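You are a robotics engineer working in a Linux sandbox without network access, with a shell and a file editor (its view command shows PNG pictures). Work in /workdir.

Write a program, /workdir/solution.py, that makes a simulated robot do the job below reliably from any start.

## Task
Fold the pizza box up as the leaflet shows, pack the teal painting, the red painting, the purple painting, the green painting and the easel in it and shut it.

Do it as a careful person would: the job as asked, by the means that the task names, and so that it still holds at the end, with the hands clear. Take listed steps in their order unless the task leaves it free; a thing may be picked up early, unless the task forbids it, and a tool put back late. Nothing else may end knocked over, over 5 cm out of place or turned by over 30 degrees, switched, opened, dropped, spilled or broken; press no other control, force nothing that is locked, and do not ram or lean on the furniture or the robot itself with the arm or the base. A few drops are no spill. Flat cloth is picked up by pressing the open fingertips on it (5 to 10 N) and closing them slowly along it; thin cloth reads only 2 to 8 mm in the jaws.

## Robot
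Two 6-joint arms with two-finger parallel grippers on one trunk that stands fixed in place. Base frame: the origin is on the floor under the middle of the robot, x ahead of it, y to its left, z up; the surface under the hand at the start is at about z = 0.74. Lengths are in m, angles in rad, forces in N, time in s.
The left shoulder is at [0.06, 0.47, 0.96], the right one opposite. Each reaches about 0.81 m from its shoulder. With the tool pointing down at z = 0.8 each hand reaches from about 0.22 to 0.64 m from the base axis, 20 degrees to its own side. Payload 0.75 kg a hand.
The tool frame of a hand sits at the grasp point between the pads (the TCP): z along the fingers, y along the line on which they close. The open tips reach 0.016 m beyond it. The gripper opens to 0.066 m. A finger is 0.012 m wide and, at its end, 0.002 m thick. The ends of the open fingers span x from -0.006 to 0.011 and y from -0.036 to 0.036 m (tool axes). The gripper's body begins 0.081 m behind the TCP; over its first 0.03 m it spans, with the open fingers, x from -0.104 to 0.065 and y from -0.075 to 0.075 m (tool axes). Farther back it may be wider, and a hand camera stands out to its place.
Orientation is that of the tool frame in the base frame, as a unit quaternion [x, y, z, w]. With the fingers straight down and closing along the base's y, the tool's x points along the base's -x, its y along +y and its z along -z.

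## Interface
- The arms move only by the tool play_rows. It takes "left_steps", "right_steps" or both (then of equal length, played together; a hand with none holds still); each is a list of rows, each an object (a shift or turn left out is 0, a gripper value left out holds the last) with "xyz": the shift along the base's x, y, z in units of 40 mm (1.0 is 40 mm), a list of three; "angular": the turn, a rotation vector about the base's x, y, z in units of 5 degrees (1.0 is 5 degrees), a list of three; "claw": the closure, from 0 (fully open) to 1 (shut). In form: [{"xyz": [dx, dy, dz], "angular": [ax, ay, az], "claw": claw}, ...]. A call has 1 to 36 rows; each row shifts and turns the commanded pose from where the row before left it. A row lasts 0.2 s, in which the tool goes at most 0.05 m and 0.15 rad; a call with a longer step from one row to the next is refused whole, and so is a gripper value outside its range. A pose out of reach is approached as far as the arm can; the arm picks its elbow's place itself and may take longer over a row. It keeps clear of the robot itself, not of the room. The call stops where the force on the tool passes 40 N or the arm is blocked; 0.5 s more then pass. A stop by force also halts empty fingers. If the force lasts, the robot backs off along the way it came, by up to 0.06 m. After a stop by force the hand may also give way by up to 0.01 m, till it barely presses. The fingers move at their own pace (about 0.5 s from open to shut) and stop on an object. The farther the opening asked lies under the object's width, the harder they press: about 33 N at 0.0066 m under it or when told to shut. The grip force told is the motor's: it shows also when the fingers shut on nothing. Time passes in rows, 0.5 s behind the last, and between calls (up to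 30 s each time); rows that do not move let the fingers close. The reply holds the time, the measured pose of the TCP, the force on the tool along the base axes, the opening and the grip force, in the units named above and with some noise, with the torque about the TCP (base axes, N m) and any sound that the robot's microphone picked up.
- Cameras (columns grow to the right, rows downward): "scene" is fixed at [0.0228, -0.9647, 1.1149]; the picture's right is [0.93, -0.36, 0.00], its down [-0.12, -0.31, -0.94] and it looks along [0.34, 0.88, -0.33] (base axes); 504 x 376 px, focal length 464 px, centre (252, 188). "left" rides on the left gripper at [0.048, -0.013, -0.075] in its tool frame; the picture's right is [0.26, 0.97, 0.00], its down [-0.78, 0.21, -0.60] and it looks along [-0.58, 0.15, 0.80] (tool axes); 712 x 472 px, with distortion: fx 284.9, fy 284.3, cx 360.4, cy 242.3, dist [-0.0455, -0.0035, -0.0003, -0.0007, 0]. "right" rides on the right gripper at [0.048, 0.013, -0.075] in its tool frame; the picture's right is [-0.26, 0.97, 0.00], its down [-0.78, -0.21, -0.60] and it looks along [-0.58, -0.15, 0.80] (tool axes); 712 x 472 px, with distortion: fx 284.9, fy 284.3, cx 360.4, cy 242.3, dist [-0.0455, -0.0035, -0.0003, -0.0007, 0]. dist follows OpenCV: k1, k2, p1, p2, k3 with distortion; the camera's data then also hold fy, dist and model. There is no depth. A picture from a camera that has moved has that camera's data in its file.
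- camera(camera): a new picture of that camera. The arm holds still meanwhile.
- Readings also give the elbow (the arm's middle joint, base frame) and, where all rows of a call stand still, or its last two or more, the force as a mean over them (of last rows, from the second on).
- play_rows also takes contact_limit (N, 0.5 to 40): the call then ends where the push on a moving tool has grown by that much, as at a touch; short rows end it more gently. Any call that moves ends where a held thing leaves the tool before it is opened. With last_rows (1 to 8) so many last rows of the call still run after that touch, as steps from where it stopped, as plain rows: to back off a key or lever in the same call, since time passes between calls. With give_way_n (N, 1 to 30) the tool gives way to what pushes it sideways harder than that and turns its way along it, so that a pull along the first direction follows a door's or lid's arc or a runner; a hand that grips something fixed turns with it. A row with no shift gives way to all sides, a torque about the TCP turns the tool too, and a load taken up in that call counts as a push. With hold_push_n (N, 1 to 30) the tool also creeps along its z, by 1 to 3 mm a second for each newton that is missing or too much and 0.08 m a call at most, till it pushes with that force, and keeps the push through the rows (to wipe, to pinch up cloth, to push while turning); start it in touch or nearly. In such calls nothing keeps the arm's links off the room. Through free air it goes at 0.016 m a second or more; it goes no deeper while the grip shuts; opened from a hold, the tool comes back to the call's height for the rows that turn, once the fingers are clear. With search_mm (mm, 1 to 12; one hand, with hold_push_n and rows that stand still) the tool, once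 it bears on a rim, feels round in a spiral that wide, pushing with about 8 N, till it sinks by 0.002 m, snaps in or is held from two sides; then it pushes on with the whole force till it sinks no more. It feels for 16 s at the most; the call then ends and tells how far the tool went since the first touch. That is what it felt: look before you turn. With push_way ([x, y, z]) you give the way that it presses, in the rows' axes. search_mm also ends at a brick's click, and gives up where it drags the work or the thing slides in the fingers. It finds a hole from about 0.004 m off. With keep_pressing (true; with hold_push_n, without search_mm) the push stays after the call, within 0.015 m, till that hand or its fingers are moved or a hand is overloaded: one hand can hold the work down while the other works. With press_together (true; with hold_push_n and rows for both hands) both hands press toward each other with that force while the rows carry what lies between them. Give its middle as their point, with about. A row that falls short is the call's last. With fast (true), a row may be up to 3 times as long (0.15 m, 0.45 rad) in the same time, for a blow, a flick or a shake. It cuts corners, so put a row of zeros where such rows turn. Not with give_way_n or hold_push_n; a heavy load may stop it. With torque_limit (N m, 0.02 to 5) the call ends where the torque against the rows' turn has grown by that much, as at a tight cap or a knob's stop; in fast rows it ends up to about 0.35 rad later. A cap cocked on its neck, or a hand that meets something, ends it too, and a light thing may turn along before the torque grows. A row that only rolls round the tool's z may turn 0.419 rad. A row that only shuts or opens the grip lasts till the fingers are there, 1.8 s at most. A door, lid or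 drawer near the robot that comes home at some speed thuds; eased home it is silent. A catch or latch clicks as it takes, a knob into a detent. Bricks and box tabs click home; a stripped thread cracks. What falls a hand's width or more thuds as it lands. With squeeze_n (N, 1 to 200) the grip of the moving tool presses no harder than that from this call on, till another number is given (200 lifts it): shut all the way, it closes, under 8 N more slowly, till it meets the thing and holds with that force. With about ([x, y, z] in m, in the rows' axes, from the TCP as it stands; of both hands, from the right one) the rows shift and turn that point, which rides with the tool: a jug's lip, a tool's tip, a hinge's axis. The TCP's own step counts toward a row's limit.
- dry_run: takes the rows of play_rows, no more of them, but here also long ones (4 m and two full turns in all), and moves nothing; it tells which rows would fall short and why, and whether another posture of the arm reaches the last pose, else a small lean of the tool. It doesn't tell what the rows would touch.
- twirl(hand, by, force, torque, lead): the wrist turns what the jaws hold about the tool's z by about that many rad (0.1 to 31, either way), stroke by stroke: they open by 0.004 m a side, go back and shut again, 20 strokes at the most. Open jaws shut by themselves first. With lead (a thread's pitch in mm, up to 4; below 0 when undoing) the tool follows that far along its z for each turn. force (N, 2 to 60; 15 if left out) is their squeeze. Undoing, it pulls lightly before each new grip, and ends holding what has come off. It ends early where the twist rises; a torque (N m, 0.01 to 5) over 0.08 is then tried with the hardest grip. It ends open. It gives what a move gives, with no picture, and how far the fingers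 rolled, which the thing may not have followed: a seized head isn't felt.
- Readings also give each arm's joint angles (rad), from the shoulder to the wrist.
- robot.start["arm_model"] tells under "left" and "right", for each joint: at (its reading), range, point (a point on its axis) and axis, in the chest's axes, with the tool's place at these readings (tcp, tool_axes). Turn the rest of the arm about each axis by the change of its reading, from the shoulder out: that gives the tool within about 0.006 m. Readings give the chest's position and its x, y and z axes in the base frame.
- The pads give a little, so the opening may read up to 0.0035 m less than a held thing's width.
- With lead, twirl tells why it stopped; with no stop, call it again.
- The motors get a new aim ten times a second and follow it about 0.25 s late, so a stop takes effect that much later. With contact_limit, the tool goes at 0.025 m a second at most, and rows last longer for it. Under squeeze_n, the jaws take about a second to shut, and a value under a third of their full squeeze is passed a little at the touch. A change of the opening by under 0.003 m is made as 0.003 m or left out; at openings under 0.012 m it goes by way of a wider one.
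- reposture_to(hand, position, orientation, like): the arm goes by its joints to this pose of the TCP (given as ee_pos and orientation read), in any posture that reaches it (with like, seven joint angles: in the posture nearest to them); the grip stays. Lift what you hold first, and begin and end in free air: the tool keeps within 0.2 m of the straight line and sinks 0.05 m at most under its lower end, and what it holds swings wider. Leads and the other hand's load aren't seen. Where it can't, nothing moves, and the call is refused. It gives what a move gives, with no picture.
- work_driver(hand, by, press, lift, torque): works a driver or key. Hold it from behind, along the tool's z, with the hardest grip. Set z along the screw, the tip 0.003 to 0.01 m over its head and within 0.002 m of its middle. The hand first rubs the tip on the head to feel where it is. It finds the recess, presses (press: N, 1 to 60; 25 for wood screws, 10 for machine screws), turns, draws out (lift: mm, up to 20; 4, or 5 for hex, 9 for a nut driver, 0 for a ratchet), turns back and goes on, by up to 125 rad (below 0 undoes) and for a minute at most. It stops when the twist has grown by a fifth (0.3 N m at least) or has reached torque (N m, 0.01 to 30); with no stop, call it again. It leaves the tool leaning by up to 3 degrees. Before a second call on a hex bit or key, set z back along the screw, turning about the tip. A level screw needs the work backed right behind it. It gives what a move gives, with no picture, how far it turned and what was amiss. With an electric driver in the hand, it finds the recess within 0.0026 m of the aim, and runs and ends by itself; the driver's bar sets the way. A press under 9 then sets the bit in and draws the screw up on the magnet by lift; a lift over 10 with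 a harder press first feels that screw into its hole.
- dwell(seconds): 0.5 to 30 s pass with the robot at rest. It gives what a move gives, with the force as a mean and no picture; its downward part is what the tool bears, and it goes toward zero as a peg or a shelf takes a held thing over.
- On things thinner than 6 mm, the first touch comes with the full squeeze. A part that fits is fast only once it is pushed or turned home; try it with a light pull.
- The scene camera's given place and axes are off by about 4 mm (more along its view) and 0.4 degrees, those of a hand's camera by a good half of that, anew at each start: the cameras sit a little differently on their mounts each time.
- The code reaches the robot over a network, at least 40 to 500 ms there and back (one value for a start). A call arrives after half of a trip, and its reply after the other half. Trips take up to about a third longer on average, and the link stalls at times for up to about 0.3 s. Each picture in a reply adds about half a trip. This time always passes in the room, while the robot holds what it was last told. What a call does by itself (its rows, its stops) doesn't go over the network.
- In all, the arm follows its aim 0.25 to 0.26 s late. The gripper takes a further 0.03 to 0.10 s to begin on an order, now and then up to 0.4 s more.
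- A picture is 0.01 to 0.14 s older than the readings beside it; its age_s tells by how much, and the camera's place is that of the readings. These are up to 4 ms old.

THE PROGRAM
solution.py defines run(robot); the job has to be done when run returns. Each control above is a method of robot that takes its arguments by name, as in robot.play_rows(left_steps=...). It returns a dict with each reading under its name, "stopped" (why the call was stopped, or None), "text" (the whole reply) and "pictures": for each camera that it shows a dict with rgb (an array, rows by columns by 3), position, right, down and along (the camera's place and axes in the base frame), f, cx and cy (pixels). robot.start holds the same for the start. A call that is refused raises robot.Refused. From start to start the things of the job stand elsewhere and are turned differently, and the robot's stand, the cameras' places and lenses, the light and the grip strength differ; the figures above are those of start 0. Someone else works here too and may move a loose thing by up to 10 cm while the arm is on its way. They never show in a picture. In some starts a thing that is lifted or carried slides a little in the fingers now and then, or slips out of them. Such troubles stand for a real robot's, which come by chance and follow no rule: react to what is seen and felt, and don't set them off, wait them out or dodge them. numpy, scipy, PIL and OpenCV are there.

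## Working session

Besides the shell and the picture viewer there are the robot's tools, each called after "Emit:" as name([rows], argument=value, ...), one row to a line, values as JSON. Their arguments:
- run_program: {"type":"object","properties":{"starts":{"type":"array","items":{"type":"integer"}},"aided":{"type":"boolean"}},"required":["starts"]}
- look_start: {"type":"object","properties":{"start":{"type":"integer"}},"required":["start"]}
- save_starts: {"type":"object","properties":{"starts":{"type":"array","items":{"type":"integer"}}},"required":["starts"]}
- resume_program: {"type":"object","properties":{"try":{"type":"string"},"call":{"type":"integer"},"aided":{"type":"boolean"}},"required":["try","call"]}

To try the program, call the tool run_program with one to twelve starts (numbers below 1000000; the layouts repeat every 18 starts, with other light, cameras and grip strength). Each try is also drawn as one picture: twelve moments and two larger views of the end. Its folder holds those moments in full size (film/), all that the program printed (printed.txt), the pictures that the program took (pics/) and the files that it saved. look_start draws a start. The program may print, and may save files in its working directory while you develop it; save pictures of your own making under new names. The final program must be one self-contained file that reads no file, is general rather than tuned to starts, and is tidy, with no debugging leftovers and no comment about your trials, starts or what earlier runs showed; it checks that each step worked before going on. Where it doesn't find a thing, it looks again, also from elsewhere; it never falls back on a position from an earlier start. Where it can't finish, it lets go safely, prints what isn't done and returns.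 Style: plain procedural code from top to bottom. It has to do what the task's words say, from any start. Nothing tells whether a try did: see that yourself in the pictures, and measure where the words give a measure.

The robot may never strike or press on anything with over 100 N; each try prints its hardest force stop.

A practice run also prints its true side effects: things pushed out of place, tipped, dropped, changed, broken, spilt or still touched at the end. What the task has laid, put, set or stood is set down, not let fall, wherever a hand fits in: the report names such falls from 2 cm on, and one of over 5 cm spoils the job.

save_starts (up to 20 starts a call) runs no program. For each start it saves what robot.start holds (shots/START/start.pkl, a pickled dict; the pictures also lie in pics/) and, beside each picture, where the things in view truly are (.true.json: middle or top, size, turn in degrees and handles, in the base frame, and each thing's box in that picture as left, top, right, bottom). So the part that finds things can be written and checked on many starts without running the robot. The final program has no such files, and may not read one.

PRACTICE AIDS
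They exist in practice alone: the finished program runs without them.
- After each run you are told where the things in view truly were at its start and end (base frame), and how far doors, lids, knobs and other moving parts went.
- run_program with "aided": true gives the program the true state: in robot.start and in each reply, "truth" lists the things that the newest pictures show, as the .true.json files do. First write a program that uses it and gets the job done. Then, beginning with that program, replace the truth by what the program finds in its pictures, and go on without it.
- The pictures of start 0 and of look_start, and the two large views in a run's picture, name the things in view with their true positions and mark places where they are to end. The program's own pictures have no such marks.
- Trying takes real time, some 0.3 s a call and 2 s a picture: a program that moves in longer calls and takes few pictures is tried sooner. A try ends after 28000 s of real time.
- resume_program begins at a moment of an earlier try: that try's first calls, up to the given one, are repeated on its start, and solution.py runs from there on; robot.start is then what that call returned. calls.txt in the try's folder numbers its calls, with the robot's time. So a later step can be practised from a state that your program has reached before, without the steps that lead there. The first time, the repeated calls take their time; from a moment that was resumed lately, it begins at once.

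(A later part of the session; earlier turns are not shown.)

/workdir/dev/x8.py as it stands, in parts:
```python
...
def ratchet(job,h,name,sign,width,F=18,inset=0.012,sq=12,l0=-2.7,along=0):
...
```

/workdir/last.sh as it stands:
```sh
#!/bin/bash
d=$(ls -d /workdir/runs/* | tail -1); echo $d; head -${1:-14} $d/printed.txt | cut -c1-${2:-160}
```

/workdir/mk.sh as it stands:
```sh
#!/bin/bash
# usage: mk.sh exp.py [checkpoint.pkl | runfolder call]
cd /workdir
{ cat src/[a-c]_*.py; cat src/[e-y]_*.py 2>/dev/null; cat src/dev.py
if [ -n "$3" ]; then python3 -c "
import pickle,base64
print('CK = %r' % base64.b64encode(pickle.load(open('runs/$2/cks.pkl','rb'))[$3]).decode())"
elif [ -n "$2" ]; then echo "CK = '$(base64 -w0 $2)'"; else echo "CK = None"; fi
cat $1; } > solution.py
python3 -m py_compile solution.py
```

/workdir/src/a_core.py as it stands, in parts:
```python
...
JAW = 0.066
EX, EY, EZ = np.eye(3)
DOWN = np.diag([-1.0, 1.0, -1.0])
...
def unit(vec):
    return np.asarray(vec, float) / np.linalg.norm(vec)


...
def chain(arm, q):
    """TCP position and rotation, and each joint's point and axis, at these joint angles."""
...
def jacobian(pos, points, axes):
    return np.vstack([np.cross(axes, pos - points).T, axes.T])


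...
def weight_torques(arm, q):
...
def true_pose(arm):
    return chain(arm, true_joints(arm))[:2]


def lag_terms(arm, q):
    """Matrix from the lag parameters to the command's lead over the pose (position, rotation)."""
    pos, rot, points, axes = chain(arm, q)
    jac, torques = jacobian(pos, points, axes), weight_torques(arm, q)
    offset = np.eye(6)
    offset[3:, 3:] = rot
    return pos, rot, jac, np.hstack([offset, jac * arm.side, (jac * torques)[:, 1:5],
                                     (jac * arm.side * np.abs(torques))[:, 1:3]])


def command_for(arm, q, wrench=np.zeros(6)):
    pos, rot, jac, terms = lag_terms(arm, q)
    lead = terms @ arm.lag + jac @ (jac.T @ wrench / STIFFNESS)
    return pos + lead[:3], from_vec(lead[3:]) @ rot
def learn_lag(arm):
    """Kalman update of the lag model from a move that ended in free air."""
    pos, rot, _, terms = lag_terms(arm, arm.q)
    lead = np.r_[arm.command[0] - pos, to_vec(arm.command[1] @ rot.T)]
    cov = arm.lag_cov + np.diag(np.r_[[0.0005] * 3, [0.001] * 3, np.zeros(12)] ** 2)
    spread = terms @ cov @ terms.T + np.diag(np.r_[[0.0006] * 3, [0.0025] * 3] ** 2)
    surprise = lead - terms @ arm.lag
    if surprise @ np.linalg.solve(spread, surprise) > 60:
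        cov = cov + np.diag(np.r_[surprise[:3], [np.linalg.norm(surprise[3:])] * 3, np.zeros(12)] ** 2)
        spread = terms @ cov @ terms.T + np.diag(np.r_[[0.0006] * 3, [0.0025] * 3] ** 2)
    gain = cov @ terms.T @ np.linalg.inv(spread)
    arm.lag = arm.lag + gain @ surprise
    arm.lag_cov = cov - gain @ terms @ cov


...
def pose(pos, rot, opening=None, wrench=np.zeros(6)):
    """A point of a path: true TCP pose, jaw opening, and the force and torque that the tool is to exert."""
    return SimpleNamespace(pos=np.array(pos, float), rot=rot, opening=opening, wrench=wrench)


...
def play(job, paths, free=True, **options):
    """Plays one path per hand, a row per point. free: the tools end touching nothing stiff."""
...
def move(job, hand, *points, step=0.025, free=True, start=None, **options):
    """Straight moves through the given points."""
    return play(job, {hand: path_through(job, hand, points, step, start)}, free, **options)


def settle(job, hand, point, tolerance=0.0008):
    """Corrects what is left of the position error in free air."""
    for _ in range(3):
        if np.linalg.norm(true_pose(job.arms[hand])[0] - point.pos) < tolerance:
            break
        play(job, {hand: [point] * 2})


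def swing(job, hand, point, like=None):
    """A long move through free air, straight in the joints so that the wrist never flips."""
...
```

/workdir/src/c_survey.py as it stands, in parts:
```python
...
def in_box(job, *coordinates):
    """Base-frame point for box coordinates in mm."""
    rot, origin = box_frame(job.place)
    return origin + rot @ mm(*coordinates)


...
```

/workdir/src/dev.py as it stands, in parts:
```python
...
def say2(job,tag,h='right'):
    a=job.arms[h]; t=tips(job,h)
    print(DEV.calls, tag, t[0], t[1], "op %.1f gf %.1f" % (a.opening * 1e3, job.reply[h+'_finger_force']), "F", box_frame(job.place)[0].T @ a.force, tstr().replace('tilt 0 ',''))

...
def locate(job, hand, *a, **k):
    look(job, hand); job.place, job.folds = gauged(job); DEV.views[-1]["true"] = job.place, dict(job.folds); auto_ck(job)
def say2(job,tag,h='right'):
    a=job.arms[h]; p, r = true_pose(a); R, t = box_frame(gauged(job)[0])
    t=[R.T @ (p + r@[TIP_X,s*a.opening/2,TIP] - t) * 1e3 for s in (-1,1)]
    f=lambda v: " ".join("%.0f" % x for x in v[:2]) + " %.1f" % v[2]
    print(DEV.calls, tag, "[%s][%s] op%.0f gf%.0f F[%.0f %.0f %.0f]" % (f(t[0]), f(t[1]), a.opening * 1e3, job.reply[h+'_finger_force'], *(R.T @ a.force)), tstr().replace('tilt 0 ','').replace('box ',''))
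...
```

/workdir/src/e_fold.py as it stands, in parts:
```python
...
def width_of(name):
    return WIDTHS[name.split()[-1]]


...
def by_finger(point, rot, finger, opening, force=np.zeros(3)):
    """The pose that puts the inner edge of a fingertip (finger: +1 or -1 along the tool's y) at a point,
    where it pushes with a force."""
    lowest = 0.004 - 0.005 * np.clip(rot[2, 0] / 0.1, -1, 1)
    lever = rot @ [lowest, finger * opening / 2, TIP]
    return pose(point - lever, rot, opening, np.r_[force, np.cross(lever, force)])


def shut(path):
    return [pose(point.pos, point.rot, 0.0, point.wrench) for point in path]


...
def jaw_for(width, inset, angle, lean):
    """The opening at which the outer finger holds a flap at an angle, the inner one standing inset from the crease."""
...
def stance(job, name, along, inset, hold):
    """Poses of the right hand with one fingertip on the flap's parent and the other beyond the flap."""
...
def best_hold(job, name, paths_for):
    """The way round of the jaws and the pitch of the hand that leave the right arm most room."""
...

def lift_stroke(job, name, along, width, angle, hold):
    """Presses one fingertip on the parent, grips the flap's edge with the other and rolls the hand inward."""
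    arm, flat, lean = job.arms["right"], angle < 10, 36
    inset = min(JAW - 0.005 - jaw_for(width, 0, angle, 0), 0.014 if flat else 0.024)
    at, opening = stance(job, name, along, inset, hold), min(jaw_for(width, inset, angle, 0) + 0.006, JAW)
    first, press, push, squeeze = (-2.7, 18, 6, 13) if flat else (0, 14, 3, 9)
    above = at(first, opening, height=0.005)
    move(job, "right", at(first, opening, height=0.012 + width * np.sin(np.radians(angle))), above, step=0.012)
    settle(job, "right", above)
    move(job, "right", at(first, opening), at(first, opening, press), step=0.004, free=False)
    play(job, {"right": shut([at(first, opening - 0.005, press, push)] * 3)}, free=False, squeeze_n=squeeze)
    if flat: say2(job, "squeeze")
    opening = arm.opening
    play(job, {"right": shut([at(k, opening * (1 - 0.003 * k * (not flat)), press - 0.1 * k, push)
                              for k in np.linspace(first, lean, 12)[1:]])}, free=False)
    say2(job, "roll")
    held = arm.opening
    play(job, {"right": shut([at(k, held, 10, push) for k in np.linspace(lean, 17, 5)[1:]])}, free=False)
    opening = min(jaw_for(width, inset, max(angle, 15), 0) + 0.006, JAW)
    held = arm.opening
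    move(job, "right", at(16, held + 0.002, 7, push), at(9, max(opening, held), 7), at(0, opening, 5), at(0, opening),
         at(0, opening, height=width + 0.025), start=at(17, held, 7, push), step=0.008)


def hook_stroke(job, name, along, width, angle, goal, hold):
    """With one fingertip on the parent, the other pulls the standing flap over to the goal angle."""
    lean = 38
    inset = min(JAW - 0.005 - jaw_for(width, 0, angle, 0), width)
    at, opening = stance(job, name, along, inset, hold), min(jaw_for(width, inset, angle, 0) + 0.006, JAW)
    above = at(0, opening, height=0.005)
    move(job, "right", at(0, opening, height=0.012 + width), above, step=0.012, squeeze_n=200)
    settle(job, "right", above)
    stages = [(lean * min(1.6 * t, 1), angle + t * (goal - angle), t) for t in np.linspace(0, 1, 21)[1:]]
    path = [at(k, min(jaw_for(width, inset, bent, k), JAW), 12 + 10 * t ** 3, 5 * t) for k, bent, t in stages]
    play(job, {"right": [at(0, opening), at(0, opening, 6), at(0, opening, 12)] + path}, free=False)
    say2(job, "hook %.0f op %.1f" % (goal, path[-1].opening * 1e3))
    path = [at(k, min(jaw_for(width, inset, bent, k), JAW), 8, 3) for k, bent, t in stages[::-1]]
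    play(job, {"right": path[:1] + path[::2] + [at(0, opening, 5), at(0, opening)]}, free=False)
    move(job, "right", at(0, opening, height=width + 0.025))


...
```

View /workdir/start0/pics/000_scene.png

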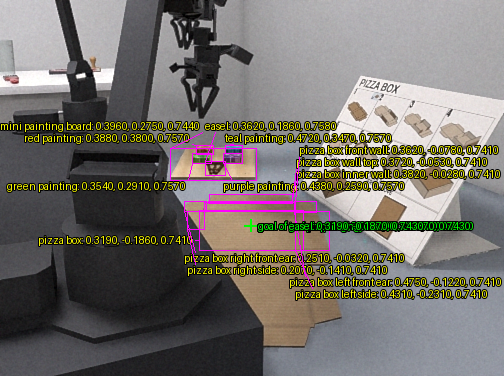

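```bash
cd /workdir; ls tmp runs/027_start5 runs/027_start5/film pics start0/pics| head -120; cat runs/027_start5/printed.txt | cut -c1-200
```

```text
pics:

runs/027_start5:
calls.txt
cks.pkl
film
film.png
log.pkl
pics
printed.txt
solution.py
views.pkl

runs/027_start5/film:
00_46s.png
01_53s.png
02_67s.png
03_73s.png
04_78s.png
05_90s.png
06_99s.png
07_113s.png
08_122s.png
09_129s.png
10_146s.png
11_146s.png

start0/pics:
000_left.json
000_left.png
000_right.json
000_right.png
000_scene.json
000_scene.png

tmp:
a.png
b.png
ba.pkl
ba.py
c.png
calib.pkl
calib.py
cam.py
ck51.pkl
kfit.py
lag.py
lag2.py
lag3.py
layouts.png
layouts.py
m_left_0.png
m_left_1.png
m_right_0.png
m_right_1.png
m_scene_0.png
m_scene_1.png
mont.py
port.py
rect.py
stiff.py
stiff2.py
24 slid [-15 -6 2.7][-15 -6 2.7] op0 gf25 F[9 3 6] 379 -280 741 yaw 10 | 
[ 389.  -295.4  132. ]
-- far side (-1, 0) -2.0 22 0 12 start 0
31 down [148 -0 -0.5][82 -0 2.0] op66 gf1 F[-12 -3 26] 378 -280 741 yaw 10 | 
32 sq [145 -0 0.6][82 -1 2.1] op63 gf10 F[7 2 11] 379 -280 741 yaw 10 | fs=1
33 l4 [145 -0 6.9][82 -1 2.4] op63 gf10 F[6 1 12] 379 -280 741 yaw 10 | fs=9
34 l10 [129 -0 9.9][83 -0 2.3] op47 gf0 F[-1 -0 11] 381 -280 741 yaw 10 | 
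-- far side (-1, 0) -2.0 22 5 12 start 0
40 down [149 -0 -0.4][83 -0 1.7] op66 gf1 F[-3 -1 24] 401 -273 741 yaw 8 | 
41 sq [145 -0 -0.0][86 -0 2.0] op60 gf9 F[12 4 10] 397 -274 741 yaw 8 | 
42 l4 [136 -0 4.2][89 -1 2.0] op47 gf0 F[6 1 15] 393 -275 741 yaw 8 | fs=1
-- far side (1, 0) -2.0 22 5 14 start -0
50 down [82 -2 1.3][148 -1 -0.7] op66 gf0 F[4 2 29] 413 -268 741 yaw 7 | 
51 sq [85 -1 1.9][145 -1 -0.5] op60 gf11 F[11 3 11] 410 -269 741 yaw 7 | 
52 l4 [90 -2 1.6][131 -1 3.4] op41 gf2 F[-1 -1 17] 408 -270 741 yaw 7 | fs=1
-- far side (-1, 15) -2.0 22 5 12 start -0
60 down [150 -3 0.2][84 -4 2.7] op66 gf1 F[1 0 25] 434 -263 741 yaw 6 | fbe=1
61 sq [145 -3 1.1][86 -4 3.1] op59 gf10 F[10 3 13] 431 -263 741 yaw 6 | fbe=1
62 l4 [123 -3 4.0][89 -4 2.7] op34 gf3 F[-1 -0 17] 430 -263 741 yaw 6 | fbe=1
```

```bash
cd /workdir; cat runs/024_start5/printed.txt | cut -c1-170 | head -50; echo; cat runs/023_start5/printed.txt | cut -c1-170 | head -30; cat runs/027_start5/calls.txt | sed -n 28,36p | cut -c1-300
```

```text
-- far side -1 0
26 squeeze [145 1 -0.5][83 -0 1.4] op62 gf9 F[8 3 13] 465 -241 741 yaw 4 | fs=1
27 roll [106 0 18.1][83 0 2.4] op28 gf0 F[1 2 9] 468 -241 741 yaw 4 | 
29 rest [147 2 1.5][81 1 1.5] op66 gf0 F[-14 -5 5] 466 -241 741 yaw 4 | 
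no progress
-- near side -1 0
36 squeeze [-145 -1 0.5][-85 -1 2.8] op60 gf6 F[-5 -2 30] 465 -241 741 yaw 4 | 
37 roll [-128 -1 34.5][-84 -1 3.2] op54 gf10 F[-15 -7 32] 465 -241 741 yaw 4 | ns=46
39 rest [-159 -3 3.4][-93 -2 3.0] op66 gf0 F[7 3 -3] 477 -240 741 yaw 3 | ns=19
44 squeeze [-140 -1 3.0][-81 -1 2.7] op59 gf9 F[-2 -1 24] 476 -240 741 yaw 3 | ns=19
45 roll [-122 -0 32.7][-80 -1 3.1] op51 gf8 F[-11 -5 28] 476 -240 741 yaw 3 | ns=67
47 rest [-161 -2 3.8][-97 -1 3.5] op64 gf0 F[7 4 -3] 493 -240 741 yaw 3 | ns=31
52 squeeze [-135 -1 2.6][-78 -1 2.4] op57 gf9 F[-6 -4 22] 492 -240 741 yaw 3 | ns=31
53 roll [-108 -1 24.4][-77 -1 3.2] op37 gf0 F[-5 -2 20] 492 -240 741 yaw 3 | ns=93
55 rest [-160 -1 3.1][-94 -1 2.7] op66 gf0 F[8 4 -4] 510 -239 742 yaw 3 | ns=49
60 squeeze [-121 -1 2.3][-73 -1 2.3] op47 gf4 F[-3 -1 21] 509 -239 741 yaw 3 | ns=54
61 roll [-91 -2 11.2][-80 -2 3.0] op14 gf3 F[-6 -2 17] 508 -239 741 yaw 3 | ns=120
63 rest [-154 -5 2.7][-94 -3 2.4] op60 gf1 F[9 4 -5] 530 -238 741 yaw 1 | ns=64
  STOP 68 stopped in row 21 (right hand): the held thing left the tool; the commanded pose is now the measured one
68 hook 146 op 25.3 [-77 -1 19.0][-57 -1 3.0] op26 gf2 F[-4 -2 4] 530 -238 741 yaw 1 | nbe=-5 nfe=-5 ns=136
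69 rest [-123 -0 1.7][-57 -0 2.0] op66 gf0 F[9 4 -0] 535 -238 741 yaw 1 | nbe=-1 nfe=-1 ns=76
the right arm cannot reach [ 0.5 -0.3  0.8]
-- flap -1 0
the right arm cannot reach [ 0.6 -0.7  0.8]

cal 20 [ 476.9 -259.5   39.5] [ 464.8 -241.    75.2]
-- far side -1 0
25 squeeze [144.6   0.2   1.2] [93.1 -0.7  2. ] op 51.5 gf 2.2 F [16.4  6.3 11. ] box 460 -243 742 yaw 5 | 
26 roll [93.  -3.9  2.1] [93.  -3.9  2.1] op 0.0 gf 24.7 F [8.6 4.2 3.9] box 455 -246 741 yaw 4 | 
27 ease [82.9 -4.5  2.2] [82.9 -4.5  2.2] op 0.0 gf 25.1 F [ 5.2  2.2 -5. ] box 447 -249 741 yaw 5 | 
28 rest [147.9  -0.5   1.7] [82.2 -0.8  1.8] op 65.7 gf 1.0 F [-14.   -5.2   7.1] box 446 -247 741 yaw 6 | 
33 squeeze [145.6   0.4   1.3] [94.4 -0.   2. ] op 51.2 gf 1.0 F [7.2 2.7 9.7] box 445 -247 742 yaw 6 | 
34 roll [93.1 -3.5  2.2] [93.1 -3.5  2.2] op 0.0 gf 7.8 F [6.3 3.5 3. ] box 438 -251 741 yaw 6 | 
35 ease [83.2 -4.   2.6] [83.2 -4.   2.6] op 0.0 gf 8.0 F [ 3.9  1.  -3.8] box 431 -254 742 yaw 7 | 
36 rest [148.2  -0.1   2.1] [82.2 -0.3  1.8] op 66.0 gf 0.6 F [-11.2  -4.7   4.9] box 429 -252 741 yaw 7 | 
41 squeeze [145.3   0.3   1.3] [94.5 -0.   2. ] op 50.8 gf 2.3 F [ 7.5  2.3 10.4] box 428 -253 742 yaw 7 | 
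42 roll [93.7 -4.   2.4] [93.7 -4.   2.4] op 0.0 gf 25.5 F [6.3 3.6 1.4] box 422 -257 742 yaw 7 | 
43 ease [86.9 -5.2  2.5] [86.9 -5.2  2.5] op 0.0 gf 25.8 F [6.  1.3 3.7] box 416 -260 741 yaw 8 | 
44 rest [148.1  -1.9   2.1] [82.4 -2.2  2.2] op 65.7 gf 0.4 F [-11.2  -4.3   5.3] box 412 -259 741 yaw 8 | 
49 squeeze [131.1  -2.    1.5] [104.7  -2.3   2.1] op 26.4 gf 1.3 F [6.1 1.5 9.5] box 399 -265 742 yaw 9 | 
50 roll [88.1 -4.8  2.4] [88.1 -4.8  2.4] op 0.0 gf 4.3 F [6.2 0.7 6.3] box 380 -273 742 yaw 10 | 
51 ease [85.5 -4.7  2.4] [85.5 -4.7  2.4] op 0.0 gf 3.8 F [ 4.5 -0.6  3.8] box 378 -274 742 yaw 10 | 
52 rest [146.6   1.3   2. ] [80.6  0.9  2. ] op 66.0 gf 0.4 F [-9.9 -3.6  3.6] box 375 -274 741 yaw 11 | 
57 squeeze [144.2   0.2   1.6] [96.2 -0.5  2.3] op 48.0 gf 2.2 F [ 8.1  3.7 10.9] box 373 -275 742 yaw 11 | 
58 roll [91.1 -3.1  2.8] [91.1 -3.1  2.8] op 0.0 gf 16.4 F [5.5 1.4 0.5] box 364 -279 742 yaw 11 | 
59 ease [84.7 -3.2  2.7] [84.7 -3.2  2.7] op 0.0 gf 16.9 F [ 4.1 -0.7  4.2] box 359 -280 741 yaw 12 | 
60 rest [147.2  -0.1   2.2] [81.5 -0.5  2.5] op 65.7 gf 0.5 F [-10.1  -2.5   6.4] box 356 -280 741 yaw 12 | 
65 squeeze [145.8   0.7   2.2] [95.   0.1  3. ] op 50.8 gf 2.5 F [10.7  3.5  9.2] box 355 -280 742 yaw 12 | 
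66 roll [88.7 -2.2  3. ] [88.7 -2.2  3. ] op 0.0 gf 25.6 F [2.4 0.3 2.3] box 347 -284 741 yaw 12 | 
67 ease [83.4 -1.9  2.6] [83.4 -1.9  2.6] op 0.0 gf 25.0 F [4.  0.2 5. ] box 344 -286 741 yaw 13 | 
68 rest [146.5   0.7   2.3] [80.5  0.3  2.4] op 66.0 gf 0.3 F [-9.3 -2.8  7.1] box 341 -286 741 yaw 13 | 
73 squeeze [144.8  -0.3   2.4] [94.6 -0.3  3.3] op 50.2 gf 1.7 F [5.1 1.3 9.6] box 338 -287 742 yaw 13 | ffe=1
74 roll [91.4 -3.6  2.4] [91.4 -3.6  2.4] op 0.0 gf 25.4 F [ 0.5 -1.5 13.6] box 332 -291 741 yaw 13 | ffe=1
75 ease [84.6 -2.7  3.2] [84.6 -2.7  3.2] op 0.0 gf 25.8 F [ 4.4 -0.7  3.7] box 326 -293 741 yaw 14 | ffe=1
76 rest [147.4   0.1   2.4] [81.8 -0.5  2.5] op 65.7 gf 0.8 F [-8.3 -2.   6.2] box 323 -293 741 yaw 14 | ffe=1
28 67.3 s camera
29 69.9 s play_rows
30 71.1 s play_rows
31 73.1 s play_rows
32 74.7 s play_rows
33 76.4 s play_rows
34 78.2 s play_rows
35 80.0 s play_rows
36 83.7 s play_rows
```

```bash
cd /workdir; python3 - <<'EOF'
import re
s=open('src/e_fold.py').read()
a=s.index('def lift_stroke'); b=s.index('def hook_stroke')
s=s[:a]+'''def ratchet(job, name, along, hold, goal, press=22, squeeze=6, lean=40, first=-2.3):
    """One fingertip stays pressed on the parent while the other grips the flap's edge. Rolling the hand inward
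    lifts the flap, which springs back only part of the way, so that each stroke takes it further."""
    arm, width, angle = job.arms["right"], width_of(name), job.folds[name]
    inset = min(JAW - 0.005 - jaw_for(width, 0, angle, 0), 0.02)
    at, opening = stance(job, name, along, inset, hold), min(jaw_for(width, inset, angle, 0) + 0.006, JAW)
    start = first if angle < 8 else 0
    above = at(start, opening, height=0.005)
    move(job, "right", at(start, opening, height=0.012 + width * np.sin(np.radians(angle))), above, step=0.012)
    settle(job, "right", above)
    move(job, "right", at(start, opening), at(start, opening, press), step=0.004, free=False)
    say2(job, "down")
    while True:
        grip = at(start, opening, press)
        play(job, {"right": [pose(grip.pos, grip.rot, 0.0, grip.wrench)] * 3}, free=False, squeeze_n=squeeze)
        say2(job, "squeeze")
        rise, reach = width * np.sin(np.radians(angle)), arm.opening
        held = reach - width * np.cos(np.radians(angle))

        def span(k):
            k = np.radians(k)
            return held * np.cos(k) + np.sqrt(max(width ** 2 - (rise + held * np.sin(k)) ** 2, 0))

        leans = np.linspace(start, lean, 12)[1:]
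        play(job, {"right": shut([at(k, span(k), press) for k in leans])}, free=False)
        say2(job, "roll %.0f" % (span(lean) * 1e3))
        bent = lean + np.degrees(np.arcsin(min((rise + held * np.sin(np.radians(lean))) / width, 1)))
        slipped = arm.opening < span(lean) - 0.006 and angle < 20
        angle, start = 0.66 * (bent - 11), 0
        opening = min(jaw_for(width, inset, angle - 8, 0) + 0.004, JAW)
        wide = min(max(opening, arm.opening + 0.008), JAW)
        move(job, "right", at(lean - 3, arm.opening + 0.005, press / 2), at(lean - 12, wide, press / 2), at(0, wide, press / 2), at(0, opening, press),
             start=at(lean, arm.opening, press), step=0.012, free=False)
        say2(job, "back %.0f" % angle)
        if slipped or angle > goal:
            break
    move(job, "right", at(0, opening), at(0, opening, height=width + 0.025), step=0.012, squeeze_n=200)
    say2(job, "up")
    return not slipped


'''+s[b:]
open('src/e_fold.py','w').write(s)
EOF
cat > dev/x13.py <<'EOF'
def experiment(job):
    locate(job,'right')
    for name,along,kw in (('far side',0,dict(squeeze=6)),('near side',0,dict(squeeze=6))):
        def trial(hold):
            near = stance(job, name, along, 0.012, hold)
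            return [near(0, JAW, height=0.08), near(0, JAW), near(40, 0.05)]
        hold=best_hold(job,name,trial); print('--',name,hold,kw)
        swing(job,'right',stance(job,name,along,0.012,hold)(0,JAW,height=0.09)); locate(job,'right')
        ratchet(job,name,along,hold,45,**kw); locate(job,'right')
EOF
cat runs/027_start5/calls.txt | sed -n 22,27p; ./mk.sh dev/x13.py 027_start5 26
```

```text
22 52.9 s play_rows
23 54.6 s play_rows
24 59.0 s play_rows
25 61.8 s play_rows
26 62.0 s camera
27 67.0 s play_rows
```

Emit:
resume_program(try="027_start5", call=26, aided=true)

```text
start 5: the program ran to its end; ended at 116 s after 22 calls; force stops 0; side effects: none; picture: runs/028_start5/film.png
truly, at the start (base frame, m): pizza box middle [0.465, -0.241, 0.741], turned -176.0 degrees; teal painting middle [0.482, 0.176, 0.757], turned -111.0 degrees; pizza box inside top [0.465, -0.243, 0.743], turned -176.0 degrees; red painting middle [0.449, 0.092, 0.757], turned -110.0 degrees; purple painting middle [0.57, 0.142, 0.757], turned -112.0 degrees; green painting middle [0.538, 0.058, 0.757], turned -109.0 degrees; easel middle [0.643, 0.066, 0.758], turned -111.0 degrees; pizza box right front ear middle [0.336, -0.133, 0.741], turned to -0.0 degrees (shut 90.0, open 0.0); pizza box right side middle [0.344, -0.25, 0.741], turned to 0.0 degrees (shut 90.0, open 0.0); pizza box front wall middle [0.456, -0.125, 0.741], turned to -0.0 degrees (shut 90.0, open 0.0); pizza box wall top middle [0.454, -0.098, 0.741], turned to -0.0 degrees (shut 90.0, open 0.0); pizza box inner wall middle [0.452, -0.071, 0.741], turned to 0.0 degrees (shut 90.0, open 0.0); mini painting board middle [0.554, 0.1, 0.744], turned -111.0 degrees; pizza box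 right back ear middle [0.353, -0.365, 0.741], turned to 0.0 degrees (shut 90.0, open 0.0); pizza box back wall middle [0.474, -0.356, 0.741], turned to -0.0 degrees (shut 90.0, open 0.0); pizza box left front ear middle [0.576, -0.115, 0.741], turned to -0.0 degrees (shut 90.0, open 0.0)
truly, at the end (base frame, m): pizza box middle [0.379, -0.279, 0.741], turned -170.0 degrees; teal painting middle [0.482, 0.176, 0.757], turned -111.0 degrees; pizza box inside top [0.379, -0.281, 0.743], turned -170.0 degrees; red painting middle [0.449, 0.092, 0.757], turned -110.0 degrees; purple painting middle [0.57, 0.142, 0.757], turned -112.0 degrees; green painting middle [0.538, 0.058, 0.757], turned -109.0 degrees; easel middle [0.643, 0.066, 0.758], turned -111.0 degrees; pizza box right side middle [0.26, -0.3, 0.742], turned to 0.2 degrees (shut 90.0, open 0.0); pizza box right front ear middle [0.24, -0.185, 0.742], turned to 0.1 degrees (shut 90.0, open 0.0); pizza box right back ear middle [0.28, -0.414, 0.742], turned to 0.2 degrees (shut 90.0, open 0.0); pizza box front wall middle [0.359, -0.165, 0.742], turned to 0.2 degrees (shut 90.0, open 0.0); pizza box back wall middle [0.399, -0.393, 0.742], turned to 0.0 degrees (shut 90.0, open 0.0); pizza box wall top middle [0.354, -0.138, 0.742], turned to -0.0 degrees (shut 90.0, open 0.0); pizza box inner wall middle [0.349, -0.112, 0.742], turned to -0.0 degrees (shut 90.0, open 0.0); pizza box right lid wing middle [0.31, -0.525, 0.742], turned to 0.0 degrees (shut 90.0, open 0.0); pizza box left side middle [0.498, -0.258, 0.742], turned to 0.1 degrees (shut 90.0, open 0.0)
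truly, parts that move: pizza box right front ear turns from 90 (shut) to 0 (open) degrees: -0 at the start, -0 to 0.1 on the way, 0.1 at the end; pizza box right side turns from 90 (shut) to 0 (open) degrees: 0 at the start, 0 to 0.2 on the way, 0.2 at the end; pizza box front wall turns from 90 (shut) to 0 (open) degrees: -0 at the start, -0 to 0.2 on the way, 0.2 at the end; pizza box wall top turns from 90 (shut) to 0 (open) degrees: -0 at the start, -0 to -0 on the way, -0 at the end; pizza box inner wall turns from 90 (shut) to 0 (open) degrees: 0 at the start, 0 to 0 on the way, -0 at the end; pizza box right back ear turns from 90 (shut) to 0 (open) degrees: 0 at the start, 0 to 0.2 on the way, 0.2 at the end; pizza box back wall turns from 90 (shut) to 0 (open) degrees: -0 at the start, -0 to -0 on the way, 0 at the end; pizza box left front ear turns from 90 (shut) to 0 (open) degrees: -0 at the start, -0 to 0.1 on the way, 0.1 at the end
-- far side (-1, 10) {'squeeze': 6}
31 down [150 -5 0.1][85 -6 2.7] op66 gf1 F[-6 -0 25] 378 -280 741 yaw 10 | 
32 squeeze [147 -4 -0.5][84 -5 2.4] op63 gf4 F[-9 -2 27] 379 -280 741 yaw 10 | 
33 roll 59 [100 -5 16.5][84 -5 3.3] op21 gf0 F[-2 0 17] 383 -279 741 yaw 9 | 
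34 back 27 [147 -3 2.7][84 -5 2.7] op63 gf1 F[-9 -2 24] 377 -281 741 yaw 10 | 
35 up [148 -6 76.3][86 -5 76.2] op62 gf0 F[2 1 -6] 377 -281 742 yaw 10 | 
-- near side (1, 0) {'squeeze': 6}
43 down [-84 -1 3.1][-150 -1 0.3] op66 gf0 F[-1 -2 26] 377 -281 741 yaw 10 | 
44 squeeze [-83 -1 3.3][-143 -1 0.6] op60 gf6 F[-1 -2 25] 376 -282 741 yaw 10 | 
45 roll 57 [-85 -1 4.2][-106 -1 20.6] op26 gf0 F[-3 0 10] 371 -282 741 yaw 10 | 
46 back 25 [-87 -1 3.3][-150 -0 3.1] op63 gf1 F[4 2 13] 379 -279 741 yaw 10 | 
47 up [-87 -2 75.3][-150 -1 75.3] op62 gf0 F[0 -0 -6] 379 -279 741 yaw 10 |
```

```bash
cd /workdir; cat > dev/x14.py <<'EOF'
def test(job,name,hold,first,press,push,squeeze,width=0.0482,along=0):
    h='right'; arm=job.arms[h]; inset=0.0138
    swing(job,h,stance(job,name,along,inset,hold)(0,JAW,height=0.07)); locate(job,h)
    at=stance(job,name,along,inset,hold); print('--',name,hold,first,press,push,squeeze,'start %.0f'%job.folds[name])
    above=at(first,JAW,height=0.005); move(job,h,above,step=0.012); settle(job,h,above)
    move(job,h,at(first,JAW),at(first,JAW,press),step=0.004,free=False); say2(job,'down')
    play(job,{h:shut([at(first,JAW,press,push)]*3)},free=False,squeeze_n=squeeze); say2(job,'sq')
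    op=arm.opening; last=first
    for l in (1,4,7,12,20):
        play(job,{h:shut([at(k,op,press,push) for k in np.linspace(last,l,2)[1:]])},free=False); say2(job,'l%d'%l); last=l
        if arm.opening<op-0.008: break
    move(job,h,at(last,JAW,0,height=0.002),at(0,JAW,height=0.06),step=0.012)
def experiment(job):
    locate(job,'right'); h='right'; arm=job.arms[h]
    def at(point, press=0.0): return by_finger(point, DOWN, 0, 0.0, -press * EZ)
    here=in_box(job,0,0,3); t=np.cross(EZ,unit((here-arm.points[1])*[1,1,0]))
    swing(job,h,at(here+0.05*EZ)); move(job,h,at(here+0.006*EZ),step=0.012); print('air down',arm.force@t,arm.force[2])
    for P,sg in ((10,-1),(24,1)):
        move(job,h,at(here),at(here,P),step=0.004,free=False); print('press',P,arm.force@t,arm.force[2]); say2(job,'')
        for d in (0.010,0.025,0.035):
            move(job,h,at(here+sg*d*t,P),step=0.004,free=False); print('   d',d,'Ft %.1f Fz %.1f'%(arm.force@t,arm.force[2]), 'moved %.1f'%((true_pose(arm)[0]-here)@t*1e3),end=' '); say2(job,'')
        move(job,h,at(here+sg*0.03*t+0.006*EZ),step=0.004); here=here+sg*0.03*t
        move(job,h,at(here+sg*0.01*t+0.006*EZ),step=0.004); print('air side',arm.force@t,arm.force[2]); here=here+sg*0.01*t
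    move(job,h,at(here+0.06*EZ)); locate(job,h)
    test(job,'far side',(-1,10),-2.3,26,0,14)
    test(job,'near side',(1,0),-2.3,26,0,14)
EOF
./mk.sh dev/x14.py 027_start5 26
```

```text
(no output)
```

Emit:
resume_program(try="027_start5", call=26, aided=true)

```text
start 5: the program ran to its end; ended at 135 s after 39 calls; force stops 0; side effects: none; picture: runs/029_start5/film.png
truly, at the start (base frame, m): pizza box middle [0.465, -0.241, 0.741], turned -176.0 degrees; teal painting middle [0.482, 0.176, 0.757], turned -111.0 degrees; pizza box inside top [0.465, -0.243, 0.743], turned -176.0 degrees; red painting middle [0.449, 0.092, 0.757], turned -110.0 degrees; purple painting middle [0.57, 0.142, 0.757], turned -112.0 degrees; green painting middle [0.538, 0.058, 0.757], turned -109.0 degrees; easel middle [0.643, 0.066, 0.758], turned -111.0 degrees; pizza box right front ear middle [0.336, -0.133, 0.741], turned to -0.0 degrees (shut 90.0, open 0.0); pizza box right side middle [0.344, -0.25, 0.741], turned to 0.0 degrees (shut 90.0, open 0.0); pizza box front wall middle [0.456, -0.125, 0.741], turned to -0.0 degrees (shut 90.0, open 0.0); pizza box wall top middle [0.454, -0.098, 0.741], turned to -0.0 degrees (shut 90.0, open 0.0); pizza box inner wall middle [0.452, -0.071, 0.741], turned to 0.0 degrees (shut 90.0, open 0.0); mini painting board middle [0.554, 0.1, 0.744], turned -111.0 degrees; pizza box right back ear middle [0.353, -0.365, 0.741], turned to 0.0 degrees (shut 90.0, open 0.0); pizza box back wall middle [0.474, -0.356, 0.741], turned to -0.0 degrees (shut 90.0, open 0.0); pizza box left front ear middle [0.576, -0.115, 0.741], turned to -0.0 degrees (shut 90.0, open 0.0)
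truly, at the end (base frame, m): pizza box middle [0.378, -0.278, 0.742], turned -170.0 degrees; teal painting middle [0.482, 0.176, 0.757], turned -111.0 degrees; pizza box inside top [0.378, -0.28, 0.743], turned -170.0 degrees; red painting middle [0.449, 0.092, 0.757], turned -110.0 degrees; purple painting middle [0.57, 0.142, 0.757], turned -112.0 degrees; green painting middle [0.538, 0.058, 0.757], turned -109.0 degrees; easel middle [0.643, 0.066, 0.758], turned -111.0 degrees; pizza box right side middle [0.259, -0.3, 0.745], turned to 8.7 degrees (shut 90.0, open 0.0); pizza box right front ear middle [0.239, -0.184, 0.745], turned to 0.0 degrees (shut 90.0, open 0.0); pizza box right back ear middle [0.28, -0.413, 0.745], turned to 0.0 degrees (shut 90.0, open 0.0); pizza box front wall middle [0.357, -0.164, 0.742], turned to 0.0 degrees (shut 90.0, open 0.0); pizza box back wall middle [0.399, -0.392, 0.741], turned to -0.0 degrees (shut 90.0, open 0.0); pizza box wall top middle [0.352, -0.138, 0.742], turned to -0.0 degrees (shut 90.0, open 0.0); pizza box inner wall middle [0.348, -0.111, 0.742], turned to -0.0 degrees (shut 90.0, open 0.0); pizza box right lid wing middle [0.31, -0.524, 0.742], turned to 0.0 degrees (shut 90.0, open 0.0); pizza box left side middle [0.497, -0.257, 0.742], turned to 0.2 degrees (shut 90.0, open 0.0)
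truly, parts that move: pizza box right front ear turns from 90 (shut) to 0 (open) degrees: -0 at the start, -0 to -0 on the way, 0 at the end; pizza box right side turns from 90 (shut) to 0 (open) degrees: 0 at the start, 0 to 27.9 on the way, 8.7 at the end; pizza box front wall turns from 90 (shut) to 0 (open) degrees: -0 at the start, -0 to -0 on the way, 0 at the end; pizza box wall top turns from 90 (shut) to 0 (open) degrees: -0 at the start, -0 to -0 on the way, -0 at the end; pizza box inner wall turns from 90 (shut) to 0 (open) degrees: 0 at the start, 0 to 0 on the way, -0 at the end; pizza box right back ear turns from 90 (shut) to 0 (open) degrees: 0 at the start, 0 to 0 on the way, 0 at the end; pizza box back wall turns from 90 (shut) to 0 (open) degrees: -0 at the start, -0 to -0 on the way, -0 at the end; pizza box left front ear turns from 90 (shut) to 0 (open) degrees: -0 at the start, -0 to -0 on the way, 0 at the end
air down -0.06300273400875891 3.4
press 10 -1.3042717960833843 15.1
30  [-0 -1 2.7][-0 -1 2.7] op0 gf26 F[-6 -4 15] 379 -280 741 yaw 10 | 
   d 0.01 Ft 5.1 Fz 14.9 moved -2.4 31  [-0 -1 2.5][-0 -1 2.5] op0 gf25 F[-8 2 15] 379 -280 741 yaw 10 | 
   d 0.025 Ft 8.0 Fz 16.1 moved -11.6 32  [0 -1 2.4][0 -1 2.4] op0 gf26 F[-7 6 16] 384 -287 741 yaw 10 | 
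   d 0.035 Ft 6.7 Fz 12.5 moved -21.7 33  [0 -2 2.4][0 -2 2.4] op0 gf26 F[-6 5 12] 389 -294 741 yaw 10 | 
air side -0.18675845486105164 -6.2
press 24 -1.894384604398529 28.9
36  [4 -20 2.5][4 -20 2.5] op0 gf26 F[3 -1 29] 390 -297 741 yaw 10 | 
   d 0.01 Ft -5.2 Fz 11.3 moved -2.7 37  [4 -20 2.7][4 -20 2.7] op0 gf26 F[6 -3 11] 390 -297 741 yaw 10 | 
   d 0.025 Ft -6.5 Fz 10.2 moved 8.1 38  [4 -20 2.8][4 -20 2.8] op0 gf26 F[4 -5 10] 384 -289 741 yaw 10 | 
   d 0.035 Ft -7.7 Fz 14.2 moved 17.3 39  [3 -20 2.5][3 -20 2.5] op0 gf25 F[3 -7 14] 380 -281 741 yaw 10 | 
air side -0.5769047839245971 -2.3
-- far side (-1, 10) -2.3 26 0 14 start 0
49 down [149 -4 0.2][83 -5 2.6] op66 gf1 F[-2 -1 31] 377 -279 741 yaw 10 | 
50 sq [145 -4 0.1][83 -5 2.5] op62 gf13 F[-2 -0 32] 378 -279 741 yaw 10 | 
51 l1 [145 -4 4.1][83 -5 2.9] op61 gf12 F[8 2 15] 378 -279 741 yaw 10 | fs=5
52 l4 [144 -4 7.6][83 -5 2.8] op61 gf11 F[10 3 13] 378 -279 741 yaw 10 | fs=9
53 l7 [133 -4 8.0][88 -5 2.9] op46 gf2 F[1 0 17] 376 -279 741 yaw 10 | 
-- near side (1, 0) -2.3 26 0 14 start 0
58 down [-83 -1 3.1][-149 -1 0.5] op66 gf0 F[2 0 27] 377 -279 741 yaw 10 | 
59 sq [-84 -1 3.3][-144 -1 0.6] op60 gf12 F[4 -1 30] 376 -279 741 yaw 10 | 
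60 l1 [-84 -1 3.3][-144 -1 4.2] op60 gf11 F[-6 -2 27] 376 -279 741 yaw 10 | ns=4
61 l4 [-84 -1 3.2][-143 -1 7.3] op60 gf13 F[-6 -3 26] 376 -279 741 yaw 10 | ns=8
62 l7 [-83 -1 3.4][-142 -1 10.4] op60 gf12 F[-7 -2 27] 376 -279 741 yaw 10 | ns=12
63 l12 [-83 -0 3.2][-141 -0 15.3] op59 gf12 F[-8 -3 28] 376 -279 741 yaw 10 | ns=18
64 l20 [-83 -0 3.5][-138 -0 23.0] op58 gf12 F[-9 -4 29] 376 -279 741 yaw 10 | ns=28
```

```bash
cd /workdir; ./last.sh 14
```

```text
/workdir/runs/029_start5
air down -0.06300273400875891 3.4
press 10 -1.3042717960833843 15.1
30  [-0 -1 2.7][-0 -1 2.7] op0 gf26 F[-6 -4 15] 379 -280 741 yaw 10 | 
   d 0.01 Ft 5.1 Fz 14.9 moved -2.4 31  [-0 -1 2.5][-0 -1 2.5] op0 gf25 F[-8 2 15] 379 -280 741 yaw 10 | 
   d 0.025 Ft 8.0 Fz 16.1 moved -11.6 32  [0 -1 2.4][0 -1 2.4] op0 gf26 F[-7 6 16] 384 -287 741 yaw 10 | 
   d 0.035 Ft 6.7 Fz 12.5 moved -21.7 33  [0 -2 2.4][0 -2 2.4] op0 gf26 F[-6 5 12] 389 -294 741 yaw 10 | 
air side -0.18675845486105164 -6.2
press 24 -1.894384604398529 28.9
36  [4 -20 2.5][4 -20 2.5] op0 gf26 F[3 -1 29] 390 -297 741 yaw 10 | 
   d 0.01 Ft -5.2 Fz 11.3 moved -2.7 37  [4 -20 2.7][4 -20 2.7] op0 gf26 F[6 -3 11] 390 -297 741 yaw 10 | 
   d 0.025 Ft -6.5 Fz 10.2 moved 8.1 38  [4 -20 2.8][4 -20 2.8] op0 gf26 F[4 -5 10] 384 -289 741 yaw 10 | 
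   d 0.035 Ft -7.7 Fz 14.2 moved 17.3 39  [3 -20 2.5][3 -20 2.5] op0 gf25 F[3 -7 14] 380 -281 741 yaw 10 | 
air side -0.5769047839245971 -2.3
-- far side (-1, 10) -2.3 26 0 14 start 0
```

```bash
cd /workdir; python3 - <<'EOF'
s=open('src/a_core.py').read()
s=s.replace('''def lag_terms(arm, q):
    """Matrix from the lag parameters to the command's lead over the pose (position, rotation)."""
    pos, rot, points, axes = chain(arm, q)
    jac, torques = jacobian(pos, points, axes), weight_torques(arm, q)
    offset = np.eye(6)
    offset[3:, 3:] = rot
    return pos, rot, jac, np.hstack([offset, jac * arm.side, (jac * torques)[:, 1:5],
                                     (jac * arm.side * np.abs(torques))[:, 1:3]])


def command_for(arm, q, wrench=np.zeros(6)):
    pos, rot, jac, terms = lag_terms(arm, q)
''','''def lag_terms(arm, q, side):
    """Matrix from the lag parameters to the command's lead over the pose (position, rotation)."""
    pos, rot, points, axes = chain(arm, q)
    jac, torques = jacobian(pos, points, axes), weight_torques(arm, q)
    offset = np.eye(6)
    offset[3:, 3:] = rot
    return pos, rot, jac, np.hstack([offset, jac * side, (jac * torques)[:, 1:5], (jac * side * np.abs(torques))[:, 1:3]])


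def command_for(arm, q, wrench=np.zeros(6)):
    """The command for a pose. While the tool presses, friction is not allowed for, so that the force stays steady."""
    pos, rot, jac, terms = lag_terms(arm, q, arm.side * max(1 - np.linalg.norm(wrench[:3]) / 12, 0))
''').replace("pos, rot, _, terms = lag_terms(arm, arm.q)","pos, rot, _, terms = lag_terms(arm, arm.q, arm.side)")
open('src/a_core.py','w').write(s)
s=open('src/e_fold.py').read()
s=s.replace("press=22, squeeze=6,","press=28, squeeze=13,").replace("free=False, squeeze_n=squeeze)\n        say2(job, \"squeeze\")","free=False, squeeze_n=squeeze if angle < 20 else 8)\n        say2(job, \"squeeze\")")
open('src/e_fold.py','w').write(s)
EOF
sed -i 's/dict(squeeze=6)/dict()/g' dev/x13.py; ./mk.sh dev/x13.py 027_start5 26
```

```text
(no output)
```

Emit:
resume_program(try="027_start5", call=26, aided=true)

```text
start 5: the program ran to its end; ended at 132 s after 30 calls; force stops 10, the hardest at 67 N; side effects: none; picture: runs/030_start5/film.png
truly, at the start (base frame, m): pizza box middle [0.465, -0.241, 0.741], turned -176.0 degrees; teal painting middle [0.482, 0.176, 0.757], turned -111.0 degrees; pizza box inside top [0.465, -0.243, 0.743], turned -176.0 degrees; red painting middle [0.449, 0.092, 0.757], turned -110.0 degrees; purple painting middle [0.57, 0.142, 0.757], turned -112.0 degrees; green painting middle [0.538, 0.058, 0.757], turned -109.0 degrees; easel middle [0.643, 0.066, 0.758], turned -111.0 degrees; pizza box right front ear middle [0.336, -0.133, 0.741], turned to -0.0 degrees (shut 90.0, open 0.0); pizza box right side middle [0.344, -0.25, 0.741], turned to 0.0 degrees (shut 90.0, open 0.0); pizza box front wall middle [0.456, -0.125, 0.741], turned to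 -0.0 degrees (shut 90.0, open 0.0); pizza box wall top middle [0.454, -0.098, 0.741], turned to -0.0 degrees (shut 90.0, open 0.0); pizza box inner wall middle [0.452, -0.071, 0.741], turned to 0.0 degrees (shut 90.0, open 0.0); mini painting board middle [0.554, 0.1, 0.744], turned -111.0 degrees; pizza box right back ear middle [0.353, -0.365, 0.741], turned to 0.0 degrees (shut 90.0, open 0.0); pizza box back wall middle [0.474, -0.356, 0.741], turned to -0.0 degrees (shut 90.0, open 0.0); pizza box left front ear middle [0.576, -0.115, 0.741], turned to -0.0 degrees (shut 90.0, open 0.0)
truly, at the end (base frame, m): pizza box middle [0.384, -0.276, 0.741], turned -170.0 degrees; teal painting middle [0.482, 0.176, 0.757], turned -111.0 degrees; pizza box inside top [0.384, -0.277, 0.743], turned -170.0 degrees; red painting middle [0.449, 0.092, 0.757], turned -110.0 degrees; purple painting middle [0.57, 0.142, 0.757], turned -112.0 degrees; green painting middle [0.538, 0.058, 0.757], turned -109.0 degrees; easel middle [0.643, 0.066, 0.758], turned -111.0 degrees; pizza box right side middle [0.265, -0.296, 0.746], turned to 10.2 degrees (shut 90.0, open 0.0); pizza box right back ear middle [0.285, -0.41, 0.746], turned to 1.2 degrees (shut 90.0, open 0.0); pizza box right front ear middle [0.245, -0.18, 0.746], turned to 0.0 degrees (shut 90.0, open 0.0); pizza box back wall middle [0.403, -0.39, 0.742], turned to 0.0 degrees (shut 90.0, open 0.0); pizza box front wall middle [0.364, -0.161, 0.742], turned to 0.4 degrees (shut 90.0, open 0.0); pizza box wall top middle [0.359, -0.134, 0.742], turned to -0.0 degrees (shut 90.0, open 0.0); pizza box inner wall middle [0.354, -0.108, 0.742], turned to -0.0 degrees (shut 90.0, open 0.0); pizza box right lid wing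 middle [0.314, -0.521, 0.742], turned to 0.3 degrees (shut 90.0, open 0.0); pizza box left side middle [0.501, -0.255, 0.749], turned to 17.0 degrees (shut 90.0, open 0.0)
truly, parts that move: pizza box right front ear turns from 90 (shut) to 0 (open) degrees: -0 at the start, -0 to -0 on the way, 0 at the end; pizza box right side turns from 90 (shut) to 0 (open) degrees: 0 at the start, 0 to 51.1 on the way, 10.2 at the end; pizza box front wall turns from 90 (shut) to 0 (open) degrees: -0 at the start, -0 to 0.4 on the way, 0.4 at the end; pizza box wall top turns from 90 (shut) to 0 (open) degrees: -0 at the start, -0 to -0 on the way, -0 at the end; pizza box inner wall turns from 90 (shut) to 0 (open) degrees: 0 at the start, 0 to 0 on the way, -0 at the end; pizza box right back ear turns from 90 (shut) to 0 (open) degrees: 0 at the start, 0 to 1.4 on the way, 1.2 at the end; pizza box back wall turns from 90 (shut) to 0 (open) degrees: -0 at the start, -0 to 0.1 on the way, 0 at the end; pizza box left front ear turns from 90 (shut) to 0 (open) degrees: -0 at the start, -0 to -0 on the way, 0 at the end
 is now the me
45 back 24 [-130 2 43.3][-84 4 6.2] op60 gf0 F[-6 -0 3] 368 -285 741 yaw 10 | fs=17 ns=22
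  STOP 46 stopped in row 7 (right hand): the force on the tool passed its limit at 58 N (the readings are from after the stop); the commanded pose is now the me
46 squeeze [-124 2 5.8][-90 2 5.8] op34 gf0 F[-4 0 5] 367 -285 742 yaw 11 | fs=17 nbe=1
47 roll 38 [-90 2 5.0][-90 2 5.0] op0 gf26 F[-4 -0 11] 364 -286 741 yaw 11 | fs=17 nbe=1 ns=10
  STOP 48 stopped in row 3 (right hand): the force on the tool passed its limit at 59 N (the readings are from after the stop); the commanded pose is now the me
48 back 30 [-119 2 29.0][-90 2 4.5] op38 gf0 F[-10 -3 27] 366 -285 741 yaw 11 | fs=17 nbe=1 ns=10
  STOP 49 stopped in row 6 (right hand): the force on the tool passed its limit at 67 N (the readings are from after the stop); the commanded pose is now the me
49 squeeze [-99 0 6.9][-93 0 6.2] op6 gf0 F[-4 1 4] 368 -285 742 yaw 11 | fs=17 nbe=1 ns=10
  STOP 50 stopped in row 3 (right hand): the force on the tool passed its limit at 64 N (the readings are from after the stop); the commanded pose is now the me
50 roll 20 [-95 -1 5.5][-95 -1 5.5] op0 gf0 F[2 -2 6] 368 -284 741 yaw 11 | fs=17 nbe=1 ns=10
  STOP 51 stopped in row 6 (right hand): the force on the tool passed its limit at 51 N (the readings are from after the stop); the commanded pose is now the me
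51 back 20 [-111 -0 18.8][-92 -1 5.6] op23 gf0 F[3 -2 9] 371 -283 741 yaw 11 | fs=17 nbe=1 ns=10
  STOP 52 stopped in row 7 (right hand): the force on the tool passed its limit at 48 N (the readings are from after the stop); the commanded pose is now the me
52 squeeze [-100 -2 5.4][-100 -2 5.4] op0 gf0 F[-3 -0 7] 367 -284 742 yaw 11 | fs=17 nbe=1 ns=3
  STOP 53 stopped in row 3 (right hand): the force on the tool passed its limit at 46 N (the readings are from after the stop); the commanded pose is now the me
53 roll 12 [-100 -2 5.6][-99 -2 5.6] op1 gf0 F[2 -3 10] 374 -280 742 yaw 10 | fs=17 nbe=1 ns=4
  STOP 54 stopped in row 6 (right hand): the force on the tool passed its limit at 60 N (the readings are from after the stop); the commanded pose is now the me
54 back 9 [-127 -3 28.6][-94 -2 5.2] op40 gf0 F[-4 -3 20] 377 -279 742 yaw 10 | fs=17 nbe=1 ns=10
  STOP 55 stopped in row 2 (right hand): the force on the tool passed its limit at 55 N (the readings are from after the stop); the commanded pose is now the me
55 up [-145 -4 40.3][-98 -3 7.6] op57 gf0 F[-5 -1 3] 384 -276 741 yaw 10 | fs=17 nbe=1 ns=10
```

```bash
cd /workdir; ./last.sh 22 190
```

```text
/workdir/runs/030_start5
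-- far side (-1, 10) {}
31 down [151 -5 0.3][85 -6 2.5] op66 gf1 F[1 -1 26] 378 -280 741 yaw 10 | 
32 squeeze [145 -5 -0.1][85 -6 2.5] op60 gf12 F[-4 -1 26] 379 -280 741 yaw 10 | 
33 roll 57 [97 -4 8.9][91 -4 3.7] op9 gf0 F[1 0 10] 379 -280 741 yaw 9 | fs=17
34 back 25 [155 -4 2.6][92 -5 2.5] op63 gf2 F[-11 -3 25] 369 -285 741 yaw 10 | fs=17
35 up [157 -6 76.1][95 -5 76.1] op63 gf0 F[1 1 -5] 369 -285 741 yaw 10 | fs=17
-- near side (-1, 20) {}
42 down [-150 1 1.2][-85 3 4.5] op66 gf1 F[-1 3 19] 369 -284 741 yaw 10 | fs=17
43 squeeze [-144 2 1.7][-85 4 5.0] op59 gf11 F[-1 1 18] 368 -285 741 yaw 10 | fs=17
44 roll 56 [-125 2 38.1][-83 3 5.4] op53 gf10 F[-12 -3 36] 368 -285 741 yaw 10 | fs=17 ns=51
  STOP 45 stopped in row 2 (right hand): the force on the tool passed its limit at 58 N (the readings are from after the stop); the commanded pose is now the me
45 back 24 [-130 2 43.3][-84 4 6.2] op60 gf0 F[-6 -0 3] 368 -285 741 yaw 10 | fs=17 ns=22
  STOP 46 stopped in row 7 (right hand): the force on the tool passed its limit at 58 N (the readings are from after the stop); the commanded pose is now the me
46 squeeze [-124 2 5.8][-90 2 5.8] op34 gf0 F[-4 0 5] 367 -285 742 yaw 11 | fs=17 nbe=1
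47 roll 38 [-90 2 5.0][-90 2 5.0] op0 gf26 F[-4 -0 11] 364 -286 741 yaw 11 | fs=17 nbe=1 ns=10
  STOP 48 stopped in row 3 (right hand): the force on the tool passed its limit at 59 N (the readings are from after the stop); the commanded pose is now the me
48 back 30 [-119 2 29.0][-90 2 4.5] op38 gf0 F[-10 -3 27] 366 -285 741 yaw 11 | fs=17 nbe=1 ns=10
  STOP 49 stopped in row 6 (right hand): the force on the tool passed its limit at 67 N (the readings are from after the stop); the commanded pose is now the me
49 squeeze [-99 0 6.9][-93 0 6.2] op6 gf0 F[-4 1 4] 368 -285 742 yaw 11 | fs=17 nbe=1 ns=10
  STOP 50 stopped in row 3 (right hand): the force on the tool passed its limit at 64 N (the readings are from after the stop); the commanded pose is now the me
50 roll 20 [-95 -1 5.5][-95 -1 5.5] op0 gf0 F[2 -2 6] 368 -284 741 yaw 11 | fs=17 nbe=1 ns=10
  STOP 51 stopped in row 6 (right hand): the force on the tool passed its limit at 51 N (the readings are from after the stop); the commanded pose is now the me
```

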